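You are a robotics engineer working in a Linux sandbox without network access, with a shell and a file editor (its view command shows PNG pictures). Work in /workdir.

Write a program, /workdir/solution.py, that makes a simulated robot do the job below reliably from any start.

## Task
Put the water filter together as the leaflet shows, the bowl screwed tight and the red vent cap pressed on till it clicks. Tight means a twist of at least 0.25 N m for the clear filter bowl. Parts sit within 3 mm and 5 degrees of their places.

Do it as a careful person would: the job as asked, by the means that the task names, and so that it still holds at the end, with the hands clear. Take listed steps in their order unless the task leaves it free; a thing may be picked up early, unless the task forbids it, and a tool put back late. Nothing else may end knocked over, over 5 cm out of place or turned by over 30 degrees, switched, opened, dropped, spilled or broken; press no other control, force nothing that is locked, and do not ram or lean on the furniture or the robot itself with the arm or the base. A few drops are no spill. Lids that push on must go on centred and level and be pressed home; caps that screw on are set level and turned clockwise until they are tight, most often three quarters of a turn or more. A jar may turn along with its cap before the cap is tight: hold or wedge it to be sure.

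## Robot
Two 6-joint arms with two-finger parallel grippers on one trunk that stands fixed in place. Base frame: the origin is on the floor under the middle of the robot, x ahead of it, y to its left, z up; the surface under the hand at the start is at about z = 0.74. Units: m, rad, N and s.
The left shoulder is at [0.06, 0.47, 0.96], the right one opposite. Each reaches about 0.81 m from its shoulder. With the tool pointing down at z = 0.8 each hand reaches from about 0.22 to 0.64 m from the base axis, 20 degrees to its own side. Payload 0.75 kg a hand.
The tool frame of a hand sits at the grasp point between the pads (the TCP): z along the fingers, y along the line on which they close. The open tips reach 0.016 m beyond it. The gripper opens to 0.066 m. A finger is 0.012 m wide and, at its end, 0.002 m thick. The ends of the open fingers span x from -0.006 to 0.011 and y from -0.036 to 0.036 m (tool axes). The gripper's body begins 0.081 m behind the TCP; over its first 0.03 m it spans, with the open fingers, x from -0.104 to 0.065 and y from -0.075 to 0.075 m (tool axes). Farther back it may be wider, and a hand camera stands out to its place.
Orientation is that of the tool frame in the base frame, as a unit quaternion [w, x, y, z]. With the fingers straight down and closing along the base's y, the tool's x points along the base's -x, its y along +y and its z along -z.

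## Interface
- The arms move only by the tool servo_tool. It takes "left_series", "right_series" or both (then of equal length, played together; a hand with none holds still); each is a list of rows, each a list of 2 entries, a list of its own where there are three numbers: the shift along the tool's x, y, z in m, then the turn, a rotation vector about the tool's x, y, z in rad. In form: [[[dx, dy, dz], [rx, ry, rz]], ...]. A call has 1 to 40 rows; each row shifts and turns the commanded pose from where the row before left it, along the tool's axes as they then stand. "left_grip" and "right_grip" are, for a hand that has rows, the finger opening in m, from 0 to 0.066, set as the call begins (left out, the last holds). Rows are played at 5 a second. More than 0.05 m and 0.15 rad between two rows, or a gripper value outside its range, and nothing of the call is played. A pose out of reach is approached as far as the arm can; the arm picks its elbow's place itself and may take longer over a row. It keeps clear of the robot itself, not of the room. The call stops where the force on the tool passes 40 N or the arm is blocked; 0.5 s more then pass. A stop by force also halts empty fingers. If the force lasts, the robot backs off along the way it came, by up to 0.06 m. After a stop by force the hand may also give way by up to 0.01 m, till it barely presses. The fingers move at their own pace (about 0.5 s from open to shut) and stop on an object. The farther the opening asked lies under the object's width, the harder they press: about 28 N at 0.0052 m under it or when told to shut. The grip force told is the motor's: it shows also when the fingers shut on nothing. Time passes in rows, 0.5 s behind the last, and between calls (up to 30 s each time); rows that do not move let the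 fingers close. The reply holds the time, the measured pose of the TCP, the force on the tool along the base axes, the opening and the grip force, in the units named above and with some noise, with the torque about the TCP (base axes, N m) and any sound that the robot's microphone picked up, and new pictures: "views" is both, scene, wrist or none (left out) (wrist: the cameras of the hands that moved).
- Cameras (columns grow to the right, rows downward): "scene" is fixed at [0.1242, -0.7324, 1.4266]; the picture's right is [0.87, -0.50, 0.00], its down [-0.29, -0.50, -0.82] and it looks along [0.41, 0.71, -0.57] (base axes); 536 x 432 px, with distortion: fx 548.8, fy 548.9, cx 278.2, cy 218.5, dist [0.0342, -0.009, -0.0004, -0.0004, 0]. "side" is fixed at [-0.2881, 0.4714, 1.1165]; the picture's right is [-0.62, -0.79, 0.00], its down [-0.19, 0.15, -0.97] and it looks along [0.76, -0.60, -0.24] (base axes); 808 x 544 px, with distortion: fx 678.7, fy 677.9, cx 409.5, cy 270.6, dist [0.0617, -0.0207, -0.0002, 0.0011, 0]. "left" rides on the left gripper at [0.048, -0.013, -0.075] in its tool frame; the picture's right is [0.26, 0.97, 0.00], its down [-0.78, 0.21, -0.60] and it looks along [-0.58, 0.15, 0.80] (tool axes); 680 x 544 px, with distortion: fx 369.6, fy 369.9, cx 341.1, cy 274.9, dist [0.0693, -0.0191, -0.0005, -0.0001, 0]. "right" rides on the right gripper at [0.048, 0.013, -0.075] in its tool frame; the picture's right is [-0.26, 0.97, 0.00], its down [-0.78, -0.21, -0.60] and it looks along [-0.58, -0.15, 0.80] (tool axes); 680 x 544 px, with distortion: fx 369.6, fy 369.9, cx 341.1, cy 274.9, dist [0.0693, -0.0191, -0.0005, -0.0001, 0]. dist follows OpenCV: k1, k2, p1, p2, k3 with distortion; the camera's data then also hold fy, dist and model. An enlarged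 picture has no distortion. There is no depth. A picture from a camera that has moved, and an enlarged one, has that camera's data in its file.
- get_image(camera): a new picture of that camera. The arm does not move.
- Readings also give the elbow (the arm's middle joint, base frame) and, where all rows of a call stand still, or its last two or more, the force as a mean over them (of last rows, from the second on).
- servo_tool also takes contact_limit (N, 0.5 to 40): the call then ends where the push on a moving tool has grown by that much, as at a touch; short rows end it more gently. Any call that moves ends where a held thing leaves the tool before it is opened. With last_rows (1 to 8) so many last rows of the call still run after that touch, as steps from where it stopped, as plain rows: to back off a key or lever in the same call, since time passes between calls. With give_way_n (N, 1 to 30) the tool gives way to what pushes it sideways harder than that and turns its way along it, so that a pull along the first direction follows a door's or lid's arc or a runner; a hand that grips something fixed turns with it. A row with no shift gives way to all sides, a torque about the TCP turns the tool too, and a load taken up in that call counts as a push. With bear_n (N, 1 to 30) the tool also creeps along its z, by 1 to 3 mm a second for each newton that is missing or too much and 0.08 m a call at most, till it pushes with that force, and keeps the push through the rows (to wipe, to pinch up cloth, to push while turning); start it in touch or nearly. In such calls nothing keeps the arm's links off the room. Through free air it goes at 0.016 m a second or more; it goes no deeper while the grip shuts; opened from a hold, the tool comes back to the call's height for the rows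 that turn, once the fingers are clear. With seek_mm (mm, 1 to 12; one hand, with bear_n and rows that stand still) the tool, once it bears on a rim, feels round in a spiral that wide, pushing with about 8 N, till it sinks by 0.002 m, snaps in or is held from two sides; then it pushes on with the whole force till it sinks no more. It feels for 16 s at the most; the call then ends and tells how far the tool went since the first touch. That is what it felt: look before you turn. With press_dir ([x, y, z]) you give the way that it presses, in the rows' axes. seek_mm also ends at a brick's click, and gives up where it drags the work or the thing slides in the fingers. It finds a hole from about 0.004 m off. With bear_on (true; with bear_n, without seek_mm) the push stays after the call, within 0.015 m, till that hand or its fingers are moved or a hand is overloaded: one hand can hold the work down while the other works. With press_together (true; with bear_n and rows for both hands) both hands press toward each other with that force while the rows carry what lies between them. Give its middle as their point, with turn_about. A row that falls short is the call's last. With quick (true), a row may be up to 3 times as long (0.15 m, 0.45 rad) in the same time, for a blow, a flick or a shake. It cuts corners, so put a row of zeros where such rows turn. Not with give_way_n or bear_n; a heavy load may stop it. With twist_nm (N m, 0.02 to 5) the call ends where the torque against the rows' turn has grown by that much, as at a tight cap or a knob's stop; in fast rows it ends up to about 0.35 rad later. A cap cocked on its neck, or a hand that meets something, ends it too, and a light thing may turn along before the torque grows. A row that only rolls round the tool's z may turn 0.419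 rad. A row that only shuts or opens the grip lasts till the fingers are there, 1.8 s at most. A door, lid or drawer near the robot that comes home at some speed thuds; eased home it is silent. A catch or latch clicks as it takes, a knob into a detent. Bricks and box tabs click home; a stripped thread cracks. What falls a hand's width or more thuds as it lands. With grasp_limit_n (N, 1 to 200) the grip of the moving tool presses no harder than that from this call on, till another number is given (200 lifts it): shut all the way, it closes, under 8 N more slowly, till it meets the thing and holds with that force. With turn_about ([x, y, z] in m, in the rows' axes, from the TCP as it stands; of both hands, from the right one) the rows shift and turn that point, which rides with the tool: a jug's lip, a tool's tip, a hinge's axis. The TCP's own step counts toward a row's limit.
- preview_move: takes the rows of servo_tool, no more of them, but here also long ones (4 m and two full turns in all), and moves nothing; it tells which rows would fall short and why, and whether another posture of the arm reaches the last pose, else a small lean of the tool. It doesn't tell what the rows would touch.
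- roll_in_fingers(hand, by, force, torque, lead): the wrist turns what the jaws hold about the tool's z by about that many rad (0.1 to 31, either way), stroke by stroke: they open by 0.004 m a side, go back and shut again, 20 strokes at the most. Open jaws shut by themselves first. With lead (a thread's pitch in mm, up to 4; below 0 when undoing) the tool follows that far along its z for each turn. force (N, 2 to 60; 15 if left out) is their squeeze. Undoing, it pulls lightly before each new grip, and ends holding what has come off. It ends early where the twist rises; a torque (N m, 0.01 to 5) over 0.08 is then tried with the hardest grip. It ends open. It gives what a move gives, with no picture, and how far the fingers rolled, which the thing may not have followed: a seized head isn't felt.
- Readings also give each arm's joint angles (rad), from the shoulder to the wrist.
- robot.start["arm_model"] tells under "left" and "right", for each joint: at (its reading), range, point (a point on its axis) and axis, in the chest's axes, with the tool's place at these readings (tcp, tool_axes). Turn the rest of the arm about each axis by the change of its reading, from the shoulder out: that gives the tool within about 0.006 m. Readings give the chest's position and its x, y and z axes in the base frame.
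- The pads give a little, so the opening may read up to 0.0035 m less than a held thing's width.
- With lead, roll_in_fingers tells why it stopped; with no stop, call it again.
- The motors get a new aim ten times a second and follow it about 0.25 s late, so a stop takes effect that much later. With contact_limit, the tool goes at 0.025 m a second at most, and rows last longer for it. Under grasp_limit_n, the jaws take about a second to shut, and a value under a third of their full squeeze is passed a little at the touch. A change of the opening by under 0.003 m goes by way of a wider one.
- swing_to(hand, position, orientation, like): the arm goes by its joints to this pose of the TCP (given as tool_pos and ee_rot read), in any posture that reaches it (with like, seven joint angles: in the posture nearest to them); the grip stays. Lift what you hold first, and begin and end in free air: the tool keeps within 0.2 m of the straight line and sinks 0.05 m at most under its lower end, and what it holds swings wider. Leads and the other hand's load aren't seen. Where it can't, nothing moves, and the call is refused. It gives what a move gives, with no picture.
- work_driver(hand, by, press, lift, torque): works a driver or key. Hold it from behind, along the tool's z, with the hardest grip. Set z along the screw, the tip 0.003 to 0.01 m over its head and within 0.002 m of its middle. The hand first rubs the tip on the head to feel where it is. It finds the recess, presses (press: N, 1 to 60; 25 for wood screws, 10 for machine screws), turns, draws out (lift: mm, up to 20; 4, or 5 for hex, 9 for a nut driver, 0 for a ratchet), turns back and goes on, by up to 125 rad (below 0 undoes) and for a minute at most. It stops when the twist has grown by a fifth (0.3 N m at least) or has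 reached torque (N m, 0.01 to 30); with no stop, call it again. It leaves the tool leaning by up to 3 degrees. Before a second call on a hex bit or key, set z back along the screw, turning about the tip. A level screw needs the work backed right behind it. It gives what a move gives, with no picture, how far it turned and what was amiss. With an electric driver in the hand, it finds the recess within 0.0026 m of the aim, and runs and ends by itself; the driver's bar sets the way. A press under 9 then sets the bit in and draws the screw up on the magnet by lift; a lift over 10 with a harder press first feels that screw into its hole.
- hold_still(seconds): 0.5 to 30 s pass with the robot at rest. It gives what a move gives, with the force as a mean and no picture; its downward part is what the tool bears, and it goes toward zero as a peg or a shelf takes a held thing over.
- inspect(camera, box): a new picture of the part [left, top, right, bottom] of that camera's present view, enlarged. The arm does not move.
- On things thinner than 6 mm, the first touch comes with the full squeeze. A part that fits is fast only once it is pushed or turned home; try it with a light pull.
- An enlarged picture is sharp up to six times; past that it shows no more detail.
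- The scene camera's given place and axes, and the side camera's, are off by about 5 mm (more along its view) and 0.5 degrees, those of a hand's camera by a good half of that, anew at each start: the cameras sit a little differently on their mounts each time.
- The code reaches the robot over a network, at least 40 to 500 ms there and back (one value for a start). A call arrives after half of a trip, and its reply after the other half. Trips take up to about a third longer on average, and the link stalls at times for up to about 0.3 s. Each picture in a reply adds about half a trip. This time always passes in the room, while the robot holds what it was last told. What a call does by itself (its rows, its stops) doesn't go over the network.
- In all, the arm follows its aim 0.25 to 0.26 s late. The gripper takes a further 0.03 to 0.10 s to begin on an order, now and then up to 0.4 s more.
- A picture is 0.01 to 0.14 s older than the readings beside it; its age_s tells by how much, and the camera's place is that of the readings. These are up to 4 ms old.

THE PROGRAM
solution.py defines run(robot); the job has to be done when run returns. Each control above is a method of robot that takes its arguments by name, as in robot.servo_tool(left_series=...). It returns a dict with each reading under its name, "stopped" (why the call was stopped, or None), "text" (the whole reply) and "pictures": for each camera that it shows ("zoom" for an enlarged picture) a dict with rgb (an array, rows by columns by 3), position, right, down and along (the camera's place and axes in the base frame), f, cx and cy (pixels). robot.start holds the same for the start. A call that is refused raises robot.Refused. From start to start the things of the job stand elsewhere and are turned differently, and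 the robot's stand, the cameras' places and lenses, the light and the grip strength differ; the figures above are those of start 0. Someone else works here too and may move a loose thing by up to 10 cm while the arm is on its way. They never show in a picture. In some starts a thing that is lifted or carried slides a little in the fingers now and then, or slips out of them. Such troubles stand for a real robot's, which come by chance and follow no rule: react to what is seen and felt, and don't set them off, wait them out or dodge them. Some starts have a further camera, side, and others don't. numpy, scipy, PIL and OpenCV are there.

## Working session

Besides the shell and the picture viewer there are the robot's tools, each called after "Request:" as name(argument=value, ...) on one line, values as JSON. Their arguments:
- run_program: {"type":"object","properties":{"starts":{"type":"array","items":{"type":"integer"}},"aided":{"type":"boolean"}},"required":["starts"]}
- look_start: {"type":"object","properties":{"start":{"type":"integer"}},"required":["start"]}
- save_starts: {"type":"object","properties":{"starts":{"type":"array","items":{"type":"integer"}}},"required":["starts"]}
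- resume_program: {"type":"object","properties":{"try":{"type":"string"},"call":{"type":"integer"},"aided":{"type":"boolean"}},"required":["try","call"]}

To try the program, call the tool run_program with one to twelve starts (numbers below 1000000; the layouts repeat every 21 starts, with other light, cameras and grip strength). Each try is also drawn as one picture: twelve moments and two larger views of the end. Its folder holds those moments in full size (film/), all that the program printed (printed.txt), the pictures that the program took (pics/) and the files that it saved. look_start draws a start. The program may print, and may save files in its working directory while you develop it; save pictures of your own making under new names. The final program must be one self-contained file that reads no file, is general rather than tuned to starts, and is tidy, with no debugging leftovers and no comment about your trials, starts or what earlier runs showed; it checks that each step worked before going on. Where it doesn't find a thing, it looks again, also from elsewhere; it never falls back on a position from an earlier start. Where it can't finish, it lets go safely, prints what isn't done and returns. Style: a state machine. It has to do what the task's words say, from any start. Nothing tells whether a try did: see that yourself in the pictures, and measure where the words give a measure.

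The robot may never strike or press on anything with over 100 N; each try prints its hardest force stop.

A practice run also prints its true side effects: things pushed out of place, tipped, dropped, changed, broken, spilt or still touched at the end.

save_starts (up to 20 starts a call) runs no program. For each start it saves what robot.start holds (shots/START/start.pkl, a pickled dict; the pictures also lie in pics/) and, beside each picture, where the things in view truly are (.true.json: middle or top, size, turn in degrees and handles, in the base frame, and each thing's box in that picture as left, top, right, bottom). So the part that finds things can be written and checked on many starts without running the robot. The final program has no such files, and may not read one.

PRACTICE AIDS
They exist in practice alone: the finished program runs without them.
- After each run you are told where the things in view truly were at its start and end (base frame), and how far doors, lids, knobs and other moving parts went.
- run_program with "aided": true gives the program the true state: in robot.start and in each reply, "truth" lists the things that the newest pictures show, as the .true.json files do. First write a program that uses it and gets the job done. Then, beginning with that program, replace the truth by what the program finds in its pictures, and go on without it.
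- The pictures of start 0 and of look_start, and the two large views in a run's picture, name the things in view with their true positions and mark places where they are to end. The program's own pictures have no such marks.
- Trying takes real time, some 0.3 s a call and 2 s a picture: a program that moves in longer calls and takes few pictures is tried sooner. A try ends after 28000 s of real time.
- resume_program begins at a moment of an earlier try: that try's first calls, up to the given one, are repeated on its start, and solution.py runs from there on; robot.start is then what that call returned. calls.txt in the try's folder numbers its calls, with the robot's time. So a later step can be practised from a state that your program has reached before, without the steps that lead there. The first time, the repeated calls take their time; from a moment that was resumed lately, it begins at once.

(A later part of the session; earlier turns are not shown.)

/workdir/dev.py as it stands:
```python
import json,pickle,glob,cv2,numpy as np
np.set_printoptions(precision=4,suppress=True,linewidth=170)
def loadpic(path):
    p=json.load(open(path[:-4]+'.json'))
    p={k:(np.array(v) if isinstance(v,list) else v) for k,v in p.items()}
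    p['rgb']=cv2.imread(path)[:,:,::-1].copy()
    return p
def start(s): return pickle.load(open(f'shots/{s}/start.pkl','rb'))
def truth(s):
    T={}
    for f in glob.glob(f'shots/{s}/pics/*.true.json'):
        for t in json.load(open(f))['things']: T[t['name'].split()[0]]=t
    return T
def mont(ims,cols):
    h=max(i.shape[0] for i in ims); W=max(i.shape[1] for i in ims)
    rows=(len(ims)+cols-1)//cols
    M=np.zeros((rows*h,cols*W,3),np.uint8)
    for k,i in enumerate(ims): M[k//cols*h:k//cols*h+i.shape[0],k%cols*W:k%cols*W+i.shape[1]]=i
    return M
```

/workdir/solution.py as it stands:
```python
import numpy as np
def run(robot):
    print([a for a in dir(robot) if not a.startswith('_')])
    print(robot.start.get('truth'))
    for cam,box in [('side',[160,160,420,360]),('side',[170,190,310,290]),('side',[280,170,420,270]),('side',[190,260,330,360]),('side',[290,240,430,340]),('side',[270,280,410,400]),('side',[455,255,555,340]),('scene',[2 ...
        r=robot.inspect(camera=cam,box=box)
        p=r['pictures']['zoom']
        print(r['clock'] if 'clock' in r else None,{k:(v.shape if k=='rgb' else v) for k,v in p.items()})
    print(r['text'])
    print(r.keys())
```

```bash
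cd /workdir
cat > exp1.py <<'E'
import numpy as np, pickle
from scipy.spatial.transform import Rotation as Rot
def Rq(q): return Rot.from_quat([q[1],q[2],q[3],q[0]]).as_matrix()
def tool(a,p):
    a,p=np.radians([a,p]); z=np.array([np.sin(p)*np.cos(a),np.sin(p)*np.sin(a),-np.cos(p)]); y=np.array([-np.sin(a),np.cos(a),0]); return np.c_[np.cross(y,z),y,z]
LOG=[]
class A:
    def __init__(s,robot,h):
        s.r=robot; s.h=h; s.p=np.array(robot.start[h+'_tool_pos']); s.R=Rq(robot.start[h+'_ee_rot'])
    def go(s,p,R,v=.025,still=1,tag='',**kw):
        rv=Rot.from_matrix(s.R.T@R).as_rotvec(); n=max(1,int(np.ceil(max(np.linalg.norm(p-s.p)/v,np.linalg.norm(rv)/.12))))
        rows=[]; Rc=s.R
        for i in range(n):
            rows.append([(Rc.T@(p-s.p)/n).tolist(),(rv/n).tolist()]); Rc=Rc@Rot.from_rotvec(rv/n).as_matrix()
        rows+=[[[0,0,0],[0,0,0]]]*still
        r=s.r.servo_tool(**{s.h+'_series':rows},**kw); s.p=np.array(p); s.R=R
        m=np.array(r[s.h+'_tool_pos']); e=Rot.from_matrix(Rq(r[s.h+'_ee_rot'])@R.T).as_rotvec()
        print(tag,r['clock'],r['stopped'],'err mm',np.round((m-p)*1e3,1),'deg',np.round(np.degrees(e),1),r[s.h+'_force'],r[s.h+'_wrist_torque'])
        LOG.append({k:v for k,v in r.items() if k!='pictures'}|{'pics':list(r['pictures']),'cmd':(p,R),'hand':s.h})
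        return r
def run(robot):
    H=np.array([.508,-.058,0])
    for h,a0 in (('right',42),('left',-50)):
        a=A(robot,h); p0,R0=a.p.copy(),a.R.copy()
        seq=[(0,0,.15,1.0),(0,0,.10,.92),(0,20,.10,.92),(0,20,.06,.92),(0,30,.12,.90),(0,45,.15,.89),(0,45,.08,.89),(0,45,.04,.89),(0,45,.04,.92),(0,45,.0,.92),(0,45,.04,.92),(0,45,.08,.89),(25,45,.10,.89),(25,10,.12,.93),(-25,10,.12,.95),(-25,45,.10,.92)]
        for da,p,back,z in seq:
            az=np.radians(a0+da)
            if h=='left' and p<25: back+=.06
            r=a.go(H+[-back*np.cos(az),-back*np.sin(az),z],tool(a0+da,p),views='wrist',tag=f'{h} {da} {p} {back} {z}')
        print(r['text'])
        for d in [.001]*6+[-.001]*8: a.go(a.p+[d,0,0],a.R,tag='dx')
        for d in [.002]*4+[-.002]*6: a.go(a.p+[0,0,d],a.R,tag='dz')
        a.go(p0+[-.03,.1*np.sign(p0[1]),0],R0)
    pickle.dump(LOG,open('log.pkl','wb'))
E
cp exp1.py solution.py
```

```text
(no output)
```

Request:
run_program(starts=[1], aided=true)

```text
start 1: the program ran to its end; ended at 138 s after 82 calls; force stops 0; side effects: none; picture: runs/004_start1/film.png
truly, at the start (base frame, m): black seal ring middle [0.425, -0.067, 0.744], turned 76.0 degrees; yellow softener cartridge middle [0.362, -0.223, 0.764], turned 169.0 degrees; green carbon cartridge middle [0.48, 0.314, 0.756], turned 60.0 degrees; clear filter bowl middle [0.584, -0.244, 0.799], turned -175.0 degrees; red vent cap middle [0.516, 0.242, 0.748], turned 163.0 degrees
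truly, at the end (base frame, m): black seal ring middle [0.425, -0.067, 0.744], turned 76.0 degrees; yellow softener cartridge middle [0.362, -0.223, 0.764], turned 169.0 degrees; green carbon cartridge middle [0.48, 0.314, 0.756], turned 60.0 degrees; clear filter bowl middle [0.584, -0.244, 0.799], turned -175.0 degrees; red vent cap middle [0.516, 0.242, 0.748], turned 163.0 degrees
, 0.0003, 0.96]
chest axes: [[1.0, 0.0, 0.0], [0.0, 1.0, 0.0], [0.0, 0.0, 1.0]]
dx 103.5 None err mm [ 0.5 -3.9  5.6] deg [-0.4 -0.2 -0.4] [1.1, -0.7, 3.9] [0.1, -0.06, -0.05]
dx 104.8 None err mm [ 0.1 -3.1  4.5] deg [-0.5 -0.1 -0.3] [-3.3, 1.8, 1.7] [0.07, -0.15, 0.06]
dx 106.2 None err mm [-0.9 -3.   4.2] deg [-0.4 -0.  -0.2] [-3.5, 2.9, 3.1] [0.05, -0.09, -0.01]
dx 107.5 None err mm [-1.5 -2.3  2.6] deg [-0.3  0.1 -0.4] [-7.4, 4.0, 1.8] [-0.03, -0.15, 0.12]
dx 108.8 None err mm [-2.2 -1.5  0.8] deg [-0.2  0.3 -0.3] [-11.4, 8.4, 0.2] [-0.03, -0.17, 0.19]
dx 110.1 None err mm [-2.6 -1.8  0. ] deg [-0.2  0.3 -0.4] [-10.2, 6.8, 0.1] [-0.07, -0.18, 0.19]
dx 111.5 None err mm [-1.4 -1.7  0.1] deg [-0.2  0.3 -0.3] [-6.7, 4.8, 0.8] [-0.02, -0.09, 0.05]
dx 112.8 None err mm [-0.3 -1.8  0. ] deg [-0.2  0.3 -0.3] [1.2, -1.3, 2.0] [0.1, 0.02, -0.12]
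dx 114.1 None err mm [ 1.1 -1.6 -0.6] deg [-0.2  0.3 -0.3] [7.2, -4.0, 2.4] [0.14, 0.08, -0.21]
dx 115.4 None err mm [ 1.9 -1.5 -0.9] deg [-0.2  0.3 -0.3] [7.2, -4.4, 1.0] [0.15, 0.12, -0.17]
dx 116.8 None err mm [ 1.8 -0.5 -2.8] deg [-0.   0.5 -0.2] [8.7, -6.0, 0.9] [0.12, 0.13, -0.22]
dx 118.1 None err mm [ 2.3 -0.4 -3.9] deg [ 0.   0.5 -0.2] [9.2, -6.4, 0.5] [0.14, 0.09, -0.17]
dx 119.4 None err mm [ 1.9  0.1 -5.8] deg [ 0.2  0.6 -0. ] [9.0, -7.0, -0.8] [0.14, 0.07, -0.2]
dx 120.7 None err mm [ 0.6  0.3 -9. ] deg [ 0.4  0.9 -0. ] [12.3, -8.5, -3.3] [0.15, 0.1, -0.23]
dz 122.0 None err mm [  0.4   0.3 -10.9] deg [ 0.4  0.9 -0. ] [8.5, -5.9, -3.9] [-0.1, -0.09, 0.12]
dz 123.4 None err mm [  0.1   0.8 -13.1] deg [ 0.4  1.1 -0.1] [7.6, -5.8, -5.5] [-0.13, -0.14, 0.23]
dz 124.7 None err mm [ -0.3   1.2 -15. ] deg [ 0.6  1.3 -0. ] [6.3, -4.2, -6.2] [-0.12, -0.1, 0.21]
dz 126.0 None err mm [ -0.8   1.3 -14.7] deg [0.6 1.2 0.1] [6.3, -4.5, -5.3] [-0.13, -0.12, 0.19]
dz 127.3 None err mm [ -0.8   1.1 -12.2] deg [ 0.7  1.3 -0.1] [2.3, -1.6, -5.0] [0.0, -0.09, 0.07]
dz 128.7 None err mm [-0.7  0.9 -9.7] deg [0.5 1.1 0.1] [5.4, -3.0, -3.1] [0.16, 0.11, -0.2]
dz 130.0 None err mm [-0.   0.2 -6.7] deg [ 0.2  0.8 -0.1] [8.7, -6.7, -2.1] [0.12, 0.08, -0.23]
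dz 131.3 None err mm [ 0.2 -0.2 -4.3] deg [ 0.2  0.7 -0.2] [8.3, -5.6, 0.0] [0.17, 0.16, -0.19]
dz 132.6 None err mm [ 0.6 -0.6 -2. ] deg [-0.   0.5 -0.2] [6.9, -4.9, 0.9] [0.14, 0.14, -0.22]
dz 134.0 None err mm [ 0.1 -0.7 -0.5] deg [-0.1  0.4 -0.2] [7.6, -5.7, 0.6] [0.13, 0.08, -0.18]
 137.9 None err mm [ 0.4  0.5 -7. ] deg [0.6 0.5 0. ] [0.7, -0.5, -6.8] [-0.14, -0.25, 0.01]
```

```bash
cd /workdir; head -75 runs/004_start1/printed.txt | cut -c1-200; ls runs/004_start1/pics | tr '\n' ' ' | cut -c1-400; python3 -c "
from dev import *
fs=sorted(glob.glob('runs/004_start1/pics/*_right.png'))[1:]
ims=[cv2.resize(cv2.imread(f)[::-1,::-1],None,fx=.7,fy=.7,interpolation=cv2.INTER_AREA) for f in fs]
cv2.imwrite('tmp/a.png',mont(ims,4))
"
```

```text
right 0 0 0.15 1.0 2.4 None err mm [-0.8 -0.8  2. ] deg [ 0.1  0.3 -0.3] [-4.3, -5.1, 0.2] [-0.31, 0.24, -0.02]
right 0 0 0.1 0.92 4.6 None err mm [-1.9 -2.5  2. ] deg [-0.1  0.5 -0.3] [-9.5, -8.7, -0.4] [-0.29, 0.21, 0.01]
right 0 20 0.1 0.92 6.5 None err mm [-0.4 -1.1 -8.6] deg [-0.6  1.  -0. ] [12.1, 10.0, -1.4] [-0.3, 0.2, 0.03]
right 0 20 0.06 0.92 8.3 None err mm [-1.3 -2.   1.7] deg [0.2 0.2 0.2] [-8.6, -7.8, -1.3] [0.22, -0.24, -0.03]
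right 0 30 0.12 0.9 10.2 None err mm [ 0.6 -0.9 -5.8] deg [-0.6  1.2 -0.2] [8.6, 8.6, -2.5] [-0.23, 0.27, 0.0]
right 0 45 0.15 0.89 12.4 None err mm [ 0.5 -0.1 -4.7] deg [-0.3  1.1  0.2] [7.7, 7.1, -6.1] [-0.22, 0.29, -0.06]
right 0 45 0.08 0.89 14.8 None err mm [-3.4  0.8  0.8] deg [0.2 0.2 0.2] [-6.6, -6.0, 0.9] [0.21, -0.29, 0.07]
right 0 45 0.04 0.89 16.6 None err mm [-2.2  0.4  1.8] deg [0.2 0.2 0.2] [-7.5, -7.6, 0.3] [0.31, -0.21, -0.01]
right 0 45 0.04 0.92 18.3 None err mm [ -3.2  -0.6 -14.4] deg [-0.9  1.4  0.1] [1.7, 1.1, -7.7] [0.3, -0.2, -0.06]
right 0 45 0.0 0.92 20.1 None err mm [-3.   0.3  0.9] deg [0.1 0.3 0.2] [-9.5, -7.6, -0.3] [0.23, -0.26, 0.01]
right 0 45 0.04 0.92 21.8 None err mm [ -1.7   0.5 -10.3] deg [-0.9  1.3 -0. ] [9.1, 8.6, -4.1] [-0.28, 0.2, 0.0]
right 0 45 0.08 0.89 23.8 None err mm [-1.6 -1.2 -8.7] deg [-0.7  1.1 -0.1] [8.7, 9.0, -4.2] [-0.26, 0.19, 0.03]
right 25 45 0.1 0.89 25.1 None err mm [-23.2  37.8  -8.3] deg [ -0.8   0.9 -23.6] [8.1, 8.1, -5.0] [-0.17, 0.16, 0.08]
right 25 10 0.12 0.93 27.7 None err mm [-29.4  42.6   2.1] deg [  0.4   0.4 -23.6] [-9.1, -7.3, -1.6] [0.25, -0.25, 0.0]
right -25 10 0.12 0.95 30.6 None err mm [ 7.8 61.   2.1] deg [  0.1   0.4 -23.5] [-10.1, -16.2, -3.8] [0.36, -0.1, 0.03]
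right -25 45 0.1 0.92 33.1 None err mm [ 9.2 52.6 -6.4] deg [ -0.7   0.4 -24.4] [5.0, 11.7, -0.4] [-0.21, 0.14, -0.3]
clock: 33.1
left_tool_pos: [0.2703, 0.1033, 1.0807]
left_ee_rot: [-0.004, 0.001, 1.0, 0.008]
left_force: [0.0, -0.1, -0.1]
left_wrist_torque: [0.01, 0.0, 0.01]
left_opening: 0.0659
left_grip_force: 0.1
left_joint angles: [1.049, 0.241, 0.0, 1.185, 0.002, 1.733, 1.047]
left_elbow: [0.1239, 0.358, 1.2369]
right_tool_pos: [0.4216, -0.0346, 0.9136]
right_ee_rot: [0.378, 0.057, 0.924, -0.03]
right_force: [5.0, 11.7, -0.4]
right_wrist_torque: [-0.21, 0.14, -0.3]
right_opening: 0.0659
right_grip_force: 0.1
right_joint angles: [1.115, 0.641, 0.0, 1.302, -0.848, 1.091, 1.606]
right_elbow: [0.16, -0.2662, 1.1651]
right joints allow a turn about the tool's z of: [1.396, -4.538]
chest position: [-0.0001, 0.0003, 0.96]
chest axes: [[1.0, 0.0, 0.0], [0.0, 1.0, 0.0], [0.0, 0.0, 1.0]]
dx 34.7 None err mm [ 8.2 52.6 -6.3] deg [ -0.8   0.4 -24.2] [4.7, 9.2, -0.8] [-0.17, 0.13, -0.24]
dx 36.0 None err mm [ 7.2 52.6 -6.2] deg [ -0.7   0.4 -24.1] [1.3, 6.5, -1.4] [-0.23, 0.08, -0.29]
dx 37.4 None err mm [ 6.2 52.6 -6. ] deg [ -0.8   0.4 -24.2] [0.8, 6.2, -1.2] [-0.23, 0.03, -0.27]
dx 38.7 None err mm [ 6.8 52.1 -6. ] deg [ -0.7   0.4 -24.1] [1.4, 2.8, -1.2] [-0.23, 0.07, -0.27]
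dx 40.0 None err mm [ 7.  51.4 -5.6] deg [ -0.7   0.4 -24.1] [1.2, 2.3, -1.1] [-0.18, 0.06, -0.25]
dx 41.3 None err mm [ 6.5 51.1 -5.4] deg [ -0.9   0.4 -24. ] [-1.4, -2.5, -1.8] [-0.2, 0.01, -0.23]
dx 42.7 None err mm [ 7.7 50.9 -5.1] deg [ -0.8   0.4 -24. ] [-0.4, -1.7, -1.8] [-0.1, 0.0, -0.07]
dx 44.0 None err mm [ 8.8 51.1 -4.9] deg [ -0.7   0.4 -24.1] [-1.1, 0.3, -2.2] [-0.11, 0.04, -0.13]
dx 45.3 None err mm [ 9.8 51.1 -4.7] deg [ -0.6   0.4 -24.1] [2.2, 2.4, -1.5] [0.07, 0.0, 0.09]
dx 46.6 None err mm [10.1 51.7 -4.7] deg [ -0.7   0.4 -23.9] [-0.8, -4.4, -1.2] [0.18, -0.03, 0.25]
dx 48.0 None err mm [ 9.9 52.9 -4.6] deg [ -0.5   0.3 -23.9] [0.8, 0.5, -1.5] [0.18, 0.03, 0.22]
dx 49.3 None err mm [10.3 53.6 -4.2] deg [ -0.4   0.3 -23.9] [1.1, 1.3, -1.5] [0.21, 0.01, 0.24]
dx 50.6 None err mm [10.3 53.9 -4.2] deg [ -0.5   0.3 -24. ] [1.1, 1.9, -2.0] [0.28, -0.02, 0.25]
dx 51.9 None err mm [10.8 54.1 -4.1] deg [ -0.5   0.3 -24. ] [1.0, 1.1, -2.3] [0.28, 0.01, 0.29]
dz 53.2 None err mm [10.5 53.8 -5.9] deg [ -0.6   0.3 -24.1] [1.8, 4.9, -2.3] [0.25, -0.06, 0.22]
dz 54.6 None err mm [10.3 53.3 -7.7] deg [ -0.8   0.3 -24. ] [1.1, 1.5, -3.0] [0.24, -0.09, 0.28]
dz 55.9 None err mm [ 9.9 52.8 -9.3] deg [ -1.    0.4 -24. ] [-0.2, -1.9, -4.1] [0.19, -0.08, 0.25]
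dz 57.2 None err mm [ 10.   52.7 -11. ] deg [ -1.2   0.4 -23.9] [0.0, -1.3, -4.5] [0.2, -0.12, 0.26]
dz 58.5 None err mm [10.1 52.9 -8.6] deg [ -1.1   0.3 -24. ] [0.5, 2.6, -3.0] [0.01, 0.0, 0.03]
dz 59.9 None err mm [10. 53. -6.] deg [ -0.9   0.4 -24.3] [3.5, 8.6, -1.3] [-0.11, 0.08, -0.2]
dz 61.2 None err mm [10.2 53.5 -3.8] deg [ -0.5   0.3 -24.3] [2.8, 6.9, 0.3] [-0.21, 0.12, -0.25]
dz 62.5 None err mm [10.4 54.1 -1.8] deg [ -0.3   0.3 -24.3] [2.7, 6.2, 1.4] [-0.22, 0.13, -0.26]
dz 63.8 None err mm [10.4 54.2 -0.3] deg [ -0.3   0.3 -24.3] [3.5, 7.6, 1.3] [-0.27, 0.14, -0.29]
dz 65.1 None err mm [10.5 53.8  1.8] deg [ -0.1   0.3 -24.3] [0.9, 0.5, 2.2] [-0.15, 0.16, -0.27]
 68.5 None err mm [-19.4 132.1  -8.4] deg [ -1.2  -0.3 -23.7] [1.5, 3.0, -6.0] [0.29, -0.21, -0.01]
left 0 0 0.21 1.0 71.2 None err mm [-2.6  2.   1.7] deg [0.2 0.2 0.2] [-9.6, 12.0, -2.5] [0.21, 0.14, 0.01]
left 0 0 0.16 0.92 73.3 None err mm [-1.2  1.3  0.4] deg [0.2 0.3 0.2] [-11.4, 13.6, -1.3] [0.2, 0.12, 0.05]
left 0 20 0.16 0.92 75.3 None err mm [-0.8 -1.2 -9.3] deg [ 0.8  1.  -0.2] [12.1, -13.8, -2.0] [0.09, 0.18, 0.0]
left 0 20 0.12 0.92 77.0 None err mm [-1.8  1.6  0.6] deg [-0.   0.2  0.1] [-10.2, 13.1, -2.3] [-0.27, -0.12, 0.0]
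left 0 30 0.12 0.9 78.8 None err mm [ -1.   -1.7 -10.3] deg [ 0.9  1.  -0.4] [11.0, -13.5, -3.0] [0.26, 0.08, -0.03]
left 0 45 0.15 0.89 80.7 None err mm [-1.6 -2.5 -8.2] deg [ 0.8  0.5 -0.8] [8.4, -9.9, -5.1] [0.17, 0.06, -0.03]
left 0 45 0.08 0.89 82.7 None err mm [-1.8  0.7  1.4] deg [ 0.   0.5 -0.3] [-9.2, 11.2, 1.3] [-0.25, -0.07, 0.04]
left 0 45 0.04 0.89 84.4 None err mm [-0.6  0.9  0.6] deg [ 0.   0.3 -0.1] [-9.6, 13.8, 0.7] [-0.24, -0.07, 0.06]
left 0 45 0.04 0.92 86.2 None err mm [ -2.3   2.8 -20. ] deg [ 1.3  1.5 -0.2] [2.8, -1.2, -6.8] [-0.19, -0.05, -0.02]
left 0 45 0.0 0.92 87.9 None err mm [-0.7  1.9  0.1] deg [ 0.1  0.5 -0.1] [-12.8, 16.9, -0.4] [-0.26, -0.07, -0.01]
left 0 45 0.04 0.92 89.6 None err mm [  0.    0.1 -14.6] deg [ 1.   1.2 -0.1] [13.0, -16.3, -2.9] [0.21, 0.06, -0.07]
left 0 45 0.08 0.89 91.6 None err mm [ -0.4  -0.6 -11.8] deg [ 0.9  1.2 -0.1] [11.3, -12.7, -5.0] [0.23, 0.07, -0.07]
left 25 45 0.1 0.89 93.8 None err mm [-0.7  1.1  2. ] deg [-0.1  0.3 -0.1] [-5.0, 12.5, 1.4] [-0.23, 0.14, -0.1]
left 25 10 0.18 0.93 96.4 None err mm [-3.1  0.9 -9.3] deg [ 0.8  0.3 -0.1] [-2.9, 5.6, -5.8] [-0.17, -0.21, -0.02]
000_left.json 000_left.png 000_right.json 000_right.png 000_scene.json 000_scene.png 000_side.json 000_side.png 001_right.json 001_right.png 002_right.json 002_right.png 003_right.json 003_right.png 005_right.json 005_right.png 006_right.json 006_right.png 007_right.json 007_right.png 009_right.json 009_right.png 010_right.json 010_right.png 011_right.json 011_right.png 013_right.json 013_right.pn
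```

View /workdir/tmp/a.png

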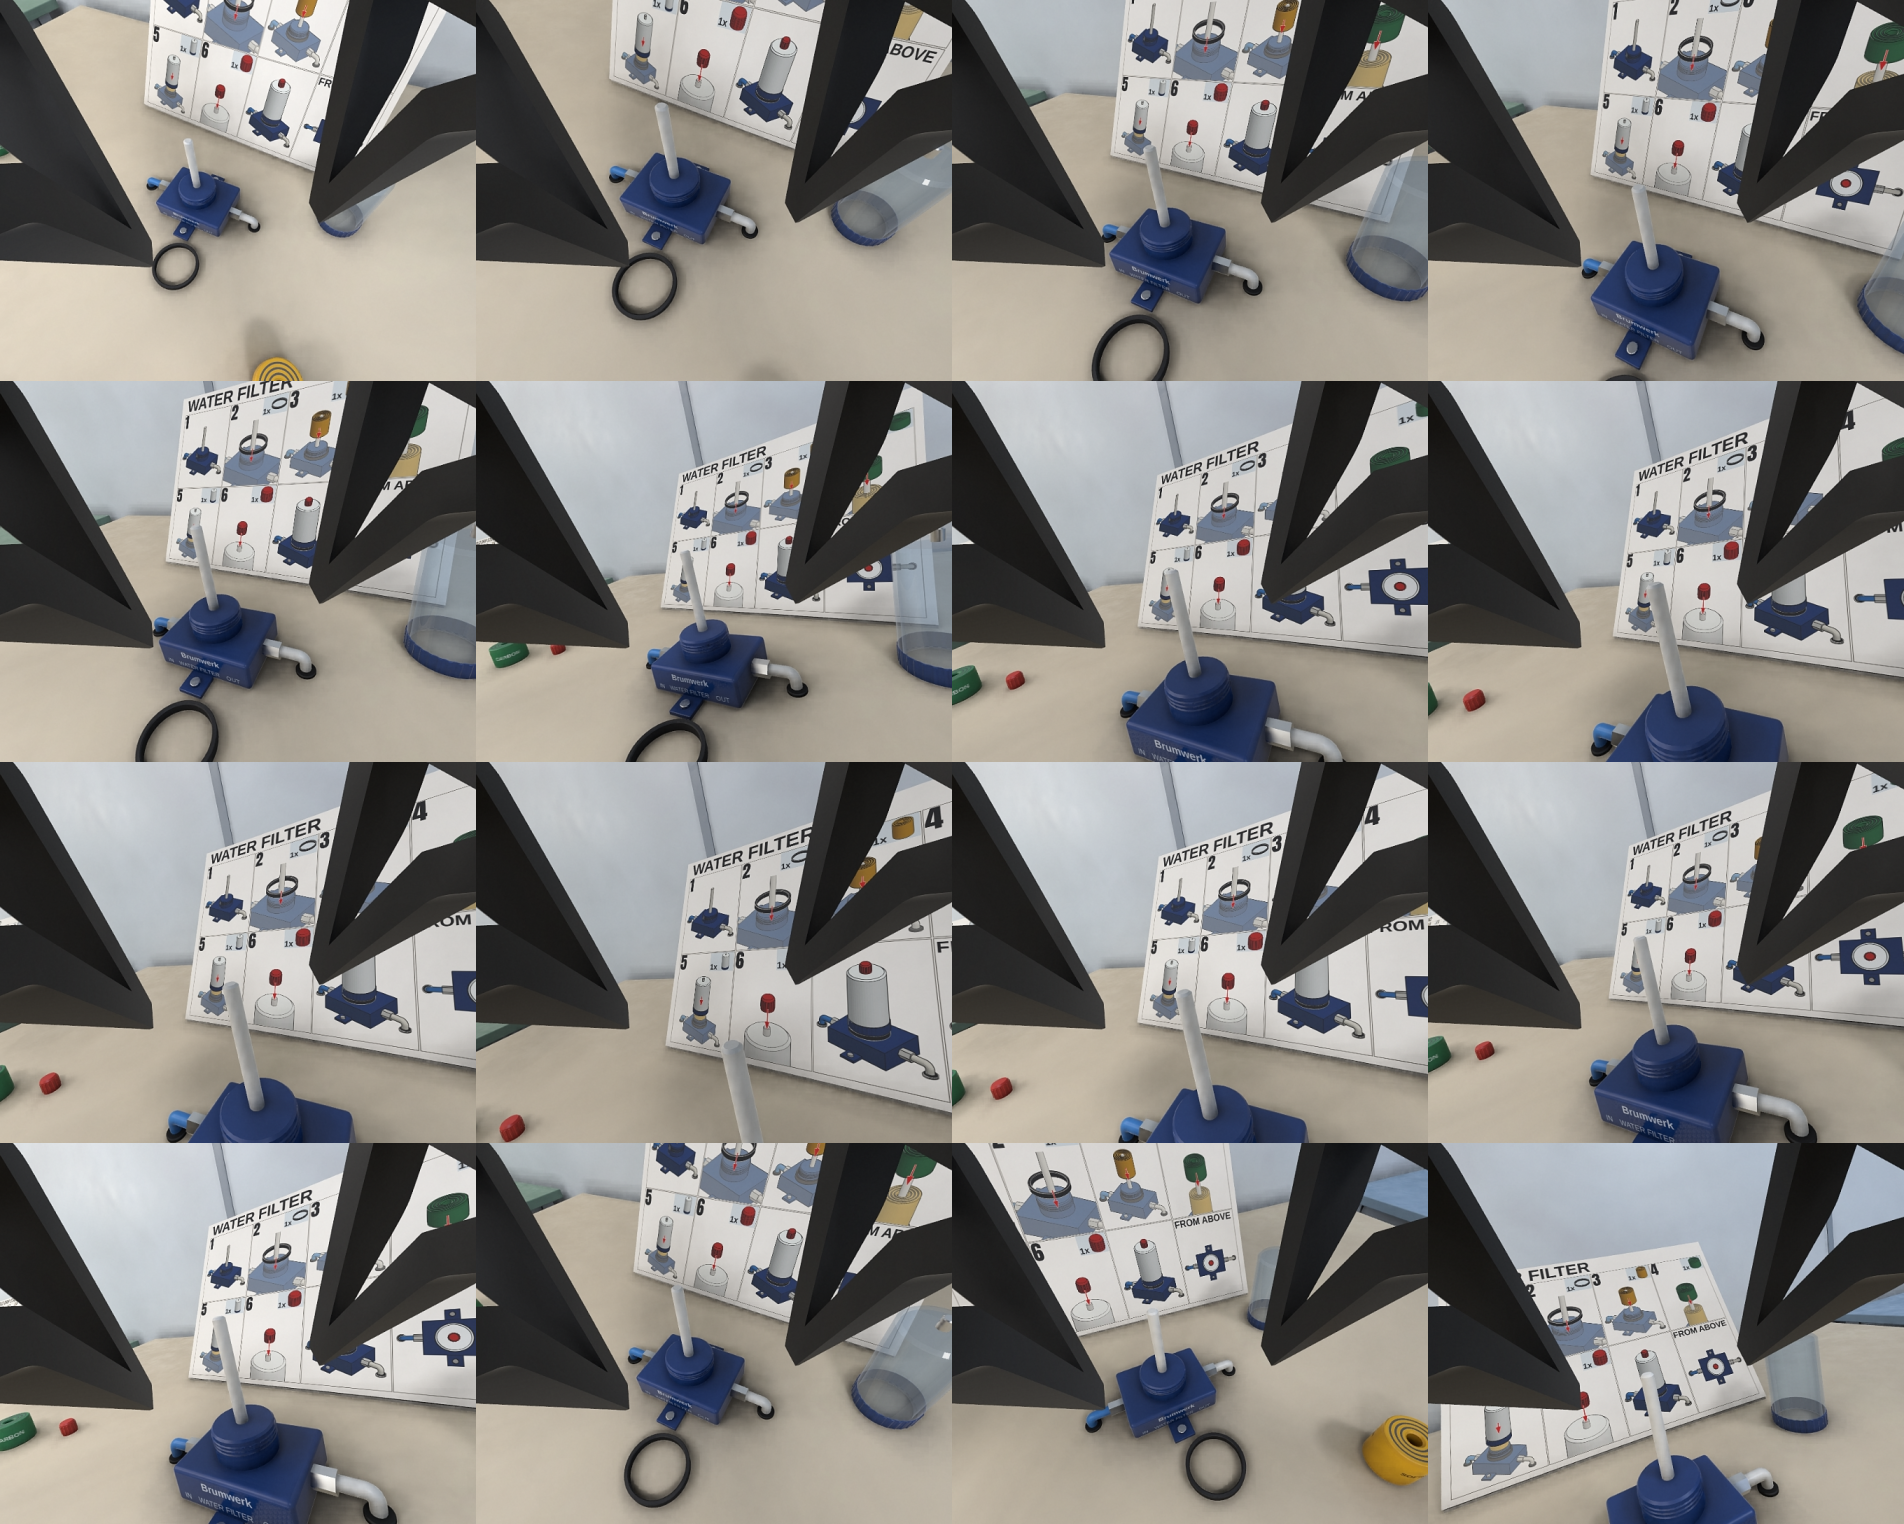

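```bash
cd /workdir; cat >> dev.py <<'E'
from scipy.spatial.transform import Rotation as Rot
def Rq(q): return Rot.from_quat([q[1],q[2],q[3],q[0]]).as_matrix()
def fk(m,q,jac=False):
    R=np.eye(3); t=np.zeros(3); ax=[];pt=[]
    for i in range(7):
        if i==2: continue
        a=np.array(m['axis'][i]); a=a/np.linalg.norm(a); p=np.array(m['point'][i])
        ax.append(R@a); pt.append(R@p+t)
        Ri=Rot.from_rotvec(a*(q[i]-m['at'][i])).as_matrix(); t=R@(p-Ri@p)+t; R=R@Ri
    P=R@np.array(m['tcp'])+t; Rt=R@np.array(m['tool_axes']).T
    J=np.array([np.r_[np.cross(a,P-p),a] for a,p in zip(ax,pt)]).T
    return (P+[0,0,.96],Rt,J) if jac else (P+[0,0,.96],Rt)
def ik(m,p,R,q):
    q=np.array(q,float); I=[0,1,3,4,5,6]
    for _ in range(30):
        P,Rt,J=fk(m,q,True); e=np.r_[p-P,Rot.from_matrix(R@Rt.T).as_rotvec()]
        q[I]+=np.linalg.solve(J.T@J+1e-7*np.eye(6),J.T@e)
    return q
E
cat > t3.py <<'E'
from dev import *
L=pickle.load(open('runs/004_start1/log.pkl','rb')); M=start(1)['arm_model']; I=[0,1,3,4,5,6]
print([l for l in L[12]['text'].split('\n') if not l.startswith(('left','chest'))])
prev=None
for k,l in enumerate(L):
    h=l['hand']
    if 12<=k<41: continue
    m=M[h]; q=np.array(l[h+'_joint angles']); P,R,J=fk(m,q,True)
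    qm=ik(m,np.array(l[h+'_tool_pos']),Rq(l[h+'_ee_rot']),q); qc=ik(m,*l['cmd'],q)
    tau=J.T@np.r_[l[h+'_force'],l[h+'_wrist_torque']]
    f=lambda a,s='%6.1f':' '.join(s%x for x in a)
    print(k,h[0],'fkerr %.1f'%(1e3*np.linalg.norm(P-l[h+'_tool_pos'])),'q',f(q[I],'%5.2f'),'| dq',f(1e3*(qm-prev)[I] if prev is not None else [0]*6,'%5.0f'),'| c-m',f(1e3*(qc-qm)[I],'%5.1f'),'| tau',f(tau,'%5.2f'))
    prev=qm
E
python3 t3.py
```

```text
['clock: 25.1', 'right_tool_pos: [0.4457, -0.1123, 0.8817]', 'right_ee_rot: [0.346, -0.342, 0.862, 0.14]', 'right_force: [8.1, 8.1, -5.0]', 'right_wrist_torque: [-0.17, 0.16, 0.08]', 'right_opening: 0.0659', 'right_grip_force: 0.0', 'right_joint angles: [0.744, 0.354, 0.0, 1.925, 0.119, 0.099, -0.126]', 'right_elbow: [0.178, -0.3622, 1.2212]', "right hand out of reach, approached as far as the arm can: row 1 (row 1: the arm can't take that pose from this posture; short by 0.009 m and 0.087 rad)", "right joints allow a turn about the tool's z of: [3.316, -2.967]"]
0 r fkerr 0.7 q  0.74  0.35  1.29  0.01  1.51  0.02 | dq     0     0     0     0     0     0 | c-m   2.4   3.2   1.8  -5.2  -7.2  -2.7 | tau -0.39  0.02  1.78 -0.23  1.71  0.02
1 r fkerr 0.4 q  0.74  0.57  1.19  0.01  1.38  0.01 | dq    -2   224   -95    -0  -124    -3 | c-m   3.0   8.2  -7.3  -4.9  -7.5  -1.5 | tau  0.03  1.05  3.79 -0.07  2.92 -0.01
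2 r fkerr 0.2 q  0.74  0.38  1.59  0.00  0.85  0.01 | dq     1  -193   396    -3  -538    -3 | c-m   3.5 -17.6   1.8  -8.2  -4.1   6.8 | tau -0.40  0.30 -3.96 -0.21 -2.52 -0.05
3 r fkerr 1.0 q  0.74  0.48  1.39  0.00  0.92  0.01 | dq    -1   101  -198     2    76    -6 | c-m   3.8   9.5  -9.9  -9.5   0.4  10.5 | tau  0.02  0.84  3.35  0.02  1.94  0.03
4 r fkerr 0.3 q  0.74  0.28  1.86 -0.01  0.50  0.02 | dq     2  -200   470    -7  -421    14 | c-m   4.8 -17.0  12.4 -14.0 -18.8  10.9 | tau  0.25  0.77 -2.88  0.06 -1.54  0.01
5 r fkerr 0.8 q  0.74  0.18  2.20 -0.03  0.00  0.04 | dq     1  -103   334    54  -499   -56 | c-m   7.0 -12.7   8.6 -5455.5 -19.8 5455.8 | tau -0.06  2.37 -1.29  0.07 -0.30  0.07
6 r fkerr 0.9 q  0.75  0.33  1.93 -0.09  0.09  0.11 | dq     8   157  -266  -137    92   138 | c-m  -4.3   6.7  -7.7 -36.6   1.2  32.9 | tau  0.13 -0.22  2.27 -0.07  0.77 -0.08
7 r fkerr 0.9 q  0.75  0.44  1.75 -0.04  0.17  0.05 | dq    -5   104  -182    57    78   -60 | c-m  -1.1   6.9  -4.2 -33.3  -3.3  30.8 | tau -0.28  0.18  2.87  0.07  1.10  0.07
8 r fkerr 1.2 q  0.75  0.41  1.72 -0.02  0.25  0.04 | dq     0   -25   -27     6    80    -5 | c-m  -1.4 -21.4  -5.2 -18.8  -1.2  15.2 | tau -0.26  3.89  2.04  0.09  0.41  0.10
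9 r fkerr 0.4 q  0.75  0.50  1.52 -0.02  0.34  0.03 | dq    -0    88  -196     5    83    -7 | c-m  -2.6   6.7  -6.6 -10.7  -3.3   7.6 | tau  0.55  0.31  3.10  0.05  1.41 -0.01
10 r fkerr 0.5 q  0.75  0.41  1.71 -0.03  0.26  0.04 | dq     1   -90   185   -18   -70    21 | c-m  -2.3 -19.3   6.6  -5.5 -13.9   1.0 | tau  0.08  2.04 -1.82 -0.06 -0.91 -0.05
11 r fkerr 0.4 q  0.75  0.36  1.92 -0.09  0.10  0.11 | dq    -1   -55   212   -53  -162    55 | c-m   0.4 -14.9   0.8 -33.0  -7.9  28.6 | tau  0.40  1.55 -2.38 -0.06 -0.92 -0.07
41 l fkerr 0.4 q  0.87  0.43  1.15  0.00  1.56 -0.00 | dq   117    78  -765    90  1454  -109 | c-m  -1.5   9.5  -9.6   0.1  -4.4  -5.0 | tau -0.22  0.81  4.15 -0.12  3.32  0.01
42 l fkerr 0.6 q  0.87  0.68  1.01  0.00  1.46 -0.01 | dq    -1   242  -139     1  -101    -1 | c-m   0.2   2.5  -3.1  -0.7  -5.7  -3.2 | tau -0.12  1.62  4.80 -0.06  3.77  0.05
43 l fkerr 0.5 q  0.87  0.46  1.46  0.01  0.90 -0.01 | dq     0  -216   442     8  -561   -10 | c-m  -0.9 -23.3  10.5  -5.4  -8.5   3.9 | tau -0.17  0.34 -4.48  0.04 -3.16  0.03
44 l fkerr 0.8 q  0.87  0.56  1.25  0.01  0.98 -0.01 | dq    -0   106  -209    -4    84     7 | c-m   0.1   7.9 -11.2  -2.2   1.3  -1.6 | tau -0.39  1.67  4.86 -0.04  2.99  0.03
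45 l fkerr 0.4 q  0.87  0.53  1.46  0.02  0.65 -0.02 | dq     1   -33   210    11  -330   -16 | c-m  -1.2 -26.2  16.3  -9.7 -14.0  10.7 | tau  0.20  0.74 -3.84 -0.06 -2.52 -0.07
46 l fkerr 0.4 q  0.87  0.40  1.85  0.10  0.13 -0.12 | dq     0  -137   392    89  -524   -98 | c-m  -2.9 -20.4  10.1 -47.6  -6.9  56.9 | tau  0.00  1.93 -2.24 -0.06 -0.99 -0.06
47 l fkerr 0.3 q  0.86  0.56  1.53  0.05  0.27 -0.05 | dq    -3   164  -322   -52   147    64 | c-m   1.4   6.2  -2.9 -31.1  -9.3  30.1 | tau -0.17 -0.04  3.46  0.08  1.64  0.10
48 l fkerr 0.7 q  0.86  0.69  1.30  0.03  0.38 -0.04 | dq     0   127  -230   -23   101    24 | c-m   2.0   3.2  -1.5 -15.8  -6.3  14.7 | tau -1.13  0.48  3.89 -0.02  2.04  0.11
49 l fkerr 0.8 q  0.86  0.67  1.28  0.03  0.44 -0.03 | dq    -1   -13   -24     1    68    -2 | c-m   2.7 -24.9  -8.9 -19.6  -1.0  18.9 | tau -0.86  4.07  1.94 -0.06  0.34  0.04
50 l fkerr 1.2 q  0.86  0.80  0.98  0.02  0.58 -0.02 | dq     0   128  -294   -10   138    13 | c-m   3.1   5.2  -6.3 -12.8  -5.9  10.4 | tau -0.83  0.90  4.30 -0.04  2.82  0.07
51 l fkerr 1.1 q  0.86  0.68  1.25  0.03  0.45 -0.03 | dq     1  -125   274     4  -130    -6 | c-m   2.0 -27.2  10.5 -13.8  -9.5  12.7 | tau  0.48  0.97 -3.80 -0.04 -2.42 -0.11
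52 l fkerr 0.2 q  0.86  0.59  1.51  0.04  0.28 -0.04 | dq     1   -85   257    11  -172    -9 | c-m   0.3 -25.3  14.4 -14.6 -15.0  11.4 | tau -0.18  1.90 -2.86 -0.13 -1.55 -0.11
53 l fkerr 0.3 q  1.07  0.60  1.46 -0.85  0.59  1.25 | dq   211     4   -50  -891   307  1289 | c-m   1.8   7.7  -3.9 -15.4   0.0  14.1 | tau -1.94 -0.06  3.11  0.47  1.88  0.12
54 l fkerr 0.5 q  1.05  0.57  1.21 -0.11  1.24  0.64 | dq   -25   -25  -254   747   650  -610 | c-m  -5.0  -8.5 -15.8   2.9   9.5  -5.0 | tau -0.25  3.07  3.23 -0.01  1.14 -0.01
55 l fkerr 0.3 q  0.69  0.55  1.15  0.11  1.30 -0.65 | dq  -364   -20   -59   214    67 -1286 | c-m  -0.9   5.4 -12.6  -2.1   6.9   1.6 | tau -0.13  1.85  4.88 -0.42  3.17 -0.02
56 l fkerr 0.5 q  0.66  0.57  1.40  0.79  0.66 -1.17 | dq   -29    16   245   681  -638  -525 | c-m  -3.7  -3.6  25.8   6.6 -14.8 -10.0 | tau -0.24 -2.64 -2.26  0.29 -0.47 -0.11
57 l fkerr 0.5 q  0.65  0.57  1.40  0.79  0.66 -1.18 | dq    -2     0     3     3    -2    -2 | c-m  -3.0  -1.5  18.8   2.7 -10.9  -6.8 | tau -0.13 -2.37 -1.84  0.22 -0.42 -0.09
58 l fkerr 0.2 q  0.65  0.57  1.40  0.79  0.66 -1.18 | dq    -2     1     2     4    -2    -5 | c-m  -2.3  -0.1  12.1  -2.9  -6.9  -1.1 | tau  0.61 -0.97  0.21 -0.05  0.42 -0.07
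59 l fkerr 0.4 q  0.65  0.57  1.40  0.79  0.66 -1.18 | dq    -0     1    -1    -3     2     4 | c-m  -3.5   1.7   9.0  -0.9  -6.5  -4.6 | tau  0.30 -1.74 -0.08 -0.01  0.47 -0.08
60 l fkerr 0.4 q  0.65  0.57  1.40  0.79  0.66 -1.18 | dq    -2     3    -0     1     2    -5 | c-m  -2.9   1.4   4.7  -3.5  -6.1   1.0 | tau  1.39 -0.91  1.30 -0.04  1.15 -0.01
61 l fkerr 0.7 q  0.65  0.58  1.40  0.79  0.67 -1.18 | dq    -2     3     0    -1     1     2 | c-m  -2.7   1.3  -0.2  -4.3  -5.1   0.3 | tau  1.17  0.29  3.44 -0.45  1.98  0.02
62 l fkerr 0.8 q  0.65  0.58  1.40  0.79  0.67 -1.18 | dq    -1     4    -4     3     2    -4 | c-m  -2.9  -0.0  -1.0  -8.4  -5.0   5.3 | tau  1.34  0.25  2.95 -0.32  1.73  0.02
63 l fkerr 0.3 q  0.65  0.58  1.39  0.79  0.67 -1.18 | dq     0    -1     0    -3    -2     3 | c-m  -2.0  -2.1   3.3  -4.5  -5.6   0.9 | tau  0.81 -0.24  1.74 -0.21  1.17 -0.02
64 l fkerr 0.6 q  0.65  0.58  1.39  0.79  0.67 -1.18 | dq     0     1    -1    -0     0     0 | c-m  -0.8  -5.2   8.6  -3.1  -7.8  -0.2 | tau  0.15 -1.19 -1.15  0.14 -0.23 -0.09
65 l fkerr 0.6 q  0.65  0.58  1.40  0.79  0.66 -1.18 | dq    -1     1    -0     1    -0    -2 | c-m   1.3  -9.3  13.6  -3.1  -9.8   0.8 | tau -1.21 -1.62 -2.89  0.23 -1.31 -0.12
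66 l fkerr 0.8 q  0.65  0.58  1.40  0.79  0.66 -1.18 | dq     0    -0     2     1    -1    -1 | c-m   2.4 -11.5  16.5  -3.0 -11.0   1.3 | tau -1.08 -0.75 -2.37  0.19 -1.23 -0.06
67 l fkerr 0.7 q  0.65  0.58  1.40  0.80  0.66 -1.18 | dq    -0    -1     7     1    -1    -2 | c-m   3.9 -13.2  14.4  -2.9 -12.3   1.8 | tau -0.99 -0.81 -2.92  0.30 -1.49 -0.09
68 l fkerr 0.5 q  0.65  0.58  1.41  0.80  0.66 -1.18 | dq     1    -0     4     2    -3    -2 | c-m   4.4 -15.7  15.1  -3.5 -11.2   2.4 | tau -1.09 -0.63 -2.97  0.27 -1.62 -0.08
69 l fkerr 0.6 q  0.65  0.58  1.41  0.80  0.66 -1.19 | dq     2    -2     9     1    -6     0 | c-m   3.8 -16.3  10.6  -3.0  -7.0   1.3 | tau -0.71  0.09 -2.57  0.21 -1.52 -0.12
70 l fkerr 0.4 q  0.65  0.58  1.42  0.80  0.65 -1.19 | dq     2     0     9     1    -3    -1 | c-m   2.6 -19.2   6.4  -3.3  -5.9   1.1 | tau -1.50  1.41 -2.56  0.07 -2.00 -0.12
71 l fkerr 0.4 q  0.65  0.58  1.42  0.80  0.65 -1.19 | dq     0    -1     1     0    -0     0 | c-m   2.3 -21.3   3.3  -8.2  -2.1   7.1 | tau -1.31  1.69 -1.41  0.10 -1.64  0.04
72 l fkerr 0.4 q  0.65  0.58  1.42  0.80  0.65 -1.18 | dq    -1     0    -1    -0     5     1 | c-m   3.7 -24.4   1.6 -12.7  -3.7  12.2 | tau -1.07  2.61 -0.65  0.02 -1.50  0.09
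73 l fkerr 0.5 q  0.65  0.58  1.42  0.79  0.66 -1.17 | dq    -0    -1    -0    -5     3     8 | c-m   3.7 -26.2  -0.6 -12.5  -3.1  10.3 | tau -1.16  3.17  0.19 -0.14 -1.16  0.10
74 l fkerr 0.2 q  0.65  0.57  1.42  0.79  0.66 -1.17 | dq     2    -6     2    -7    -1     8 | c-m   2.2 -23.0  -5.1 -10.7   1.5   8.2 | tau -1.01  2.62 -0.21 -0.06 -1.21  0.08
75 l fkerr 0.2 q  0.65  0.57  1.42  0.79  0.66 -1.17 | dq    -0     1    -4    -3     5     2 | c-m   2.3 -21.0   1.2  -2.6  -7.0   0.4 | tau -0.39  2.77  1.09 -0.33 -0.31 -0.01
76 l fkerr 0.2 q  0.65  0.57  1.42  0.79  0.66 -1.17 | dq     1    -2     3     4    -5    -3 | c-m   1.8 -16.5   0.7  -2.0  -5.5  -2.7 | tau -0.87  1.75 -0.25 -0.24 -0.66 -0.10
77 l fkerr 0.3 q  0.65  0.57  1.42  0.80  0.65 -1.18 | dq    -1     1    -1     9    -2   -12 | c-m   2.5 -14.3   4.5  -5.9  -7.5   2.8 | tau -0.71  0.90 -1.97  0.09 -1.37 -0.13
78 l fkerr 0.6 q  0.65  0.57  1.42  0.80  0.65 -1.19 | dq     0     0    -1     1    -0    -4 | c-m   2.4 -11.9   8.3  -2.4 -11.0   0.4 | tau -1.04 -0.22 -2.42  0.19 -1.35 -0.05
79 l fkerr 0.3 q  0.65  0.57  1.42  0.81  0.65 -1.19 | dq     0     0     1     5    -3    -6 | c-m   2.3  -9.2  10.1  -2.3 -11.1   0.3 | tau -0.70 -0.71 -2.39  0.23 -1.12 -0.08
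80 l fkerr 0.7 q  0.65  0.57  1.43  0.81  0.65 -1.20 | dq     1    -1     4     4    -5    -5 | c-m   1.4  -5.3   8.0  -1.7 -10.1  -1.1 | tau -0.71 -0.64 -2.61  0.26 -1.31 -0.09
81 l fkerr 0.2 q  0.98 -0.10  1.65 -0.00  1.63  0.97 | dq   320  -676   222  -809   984  2166 | c-m   2.5  -6.8 -16.1  -0.9  10.2   2.4 | tau -0.11  2.02  1.59 -0.19 -0.46  0.01
```

```bash
cd /workdir; cat > t4.py <<'E'
from dev import *
from collections import defaultdict
S=defaultdict(list)
for s in range(40):
    d=start(s)
    for c in ['scene','side','left','right']:
        p=d['pictures'][c]; im=p['rgb'].astype(np.float32)
        for t in json.load(open(f'shots/{s}/pics/000_{c}.true.json'))['things']:
            n=t['name'].split()[0]; l,tp,r,b=t['box']
            if n=='leaflet' or r-l<6 or b-tp<6: continue
            px=im[max(tp,0):b,max(l,0):r].reshape(-1,3)
            if len(px)<20: continue
            L=np.log(px+6); a=L[:,0]-L[:,1]; bb=L[:,2]-L[:,1]
            sel={'yellow':bb<-.8,'green':a<-.35,'red':a>.6,'clear':(bb>.3),'black':px.max(1)<60}[n]
            if sel.sum()>8: S[n].append([np.median(a[sel]),np.median(bb[sel]),np.median(px[sel].max(1))])
            if n=='red':
                q=im[max(tp-10,0):b+10,max(l-10,0):r+10].reshape(-1,3); m=np.median(q,0); L=np.log(m+6)
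                if m.max()>80:S['table'].append([L[0]-L[1],L[2]-L[1],m.max()])
        if c=='left':
            m=np.median(im[200:240,10:80].reshape(-1,3),0); L=np.log(m+6); S['finger'].append([L[0]-L[1],L[2]-L[1],m.max()])
for n,v in S.items(): print(n,len(v),np.round(np.percentile(np.array(v),[0,5,50,95,100],axis=0).T,2).tolist())
ims=[]
for s in (3,7,11,16,20,27,33,38):
    ims.append(cv2.resize(start(s)['pictures']['left']['rgb'][::-1,::-1,::-1],None,fx=.6,fy=.6,interpolation=cv2.INTER_AREA))
cv2.imwrite('tmp/a.png',mont(ims,4))
E
python3 t4.py
```

```text
Traceback (most recent call last):
  File "/workdir/t4.py", line 9, in <module>
    n=t['name'].split()[0]; l,tp,r,b=t['box']
                                     ~^^^^^^^
KeyError: 'box'
```

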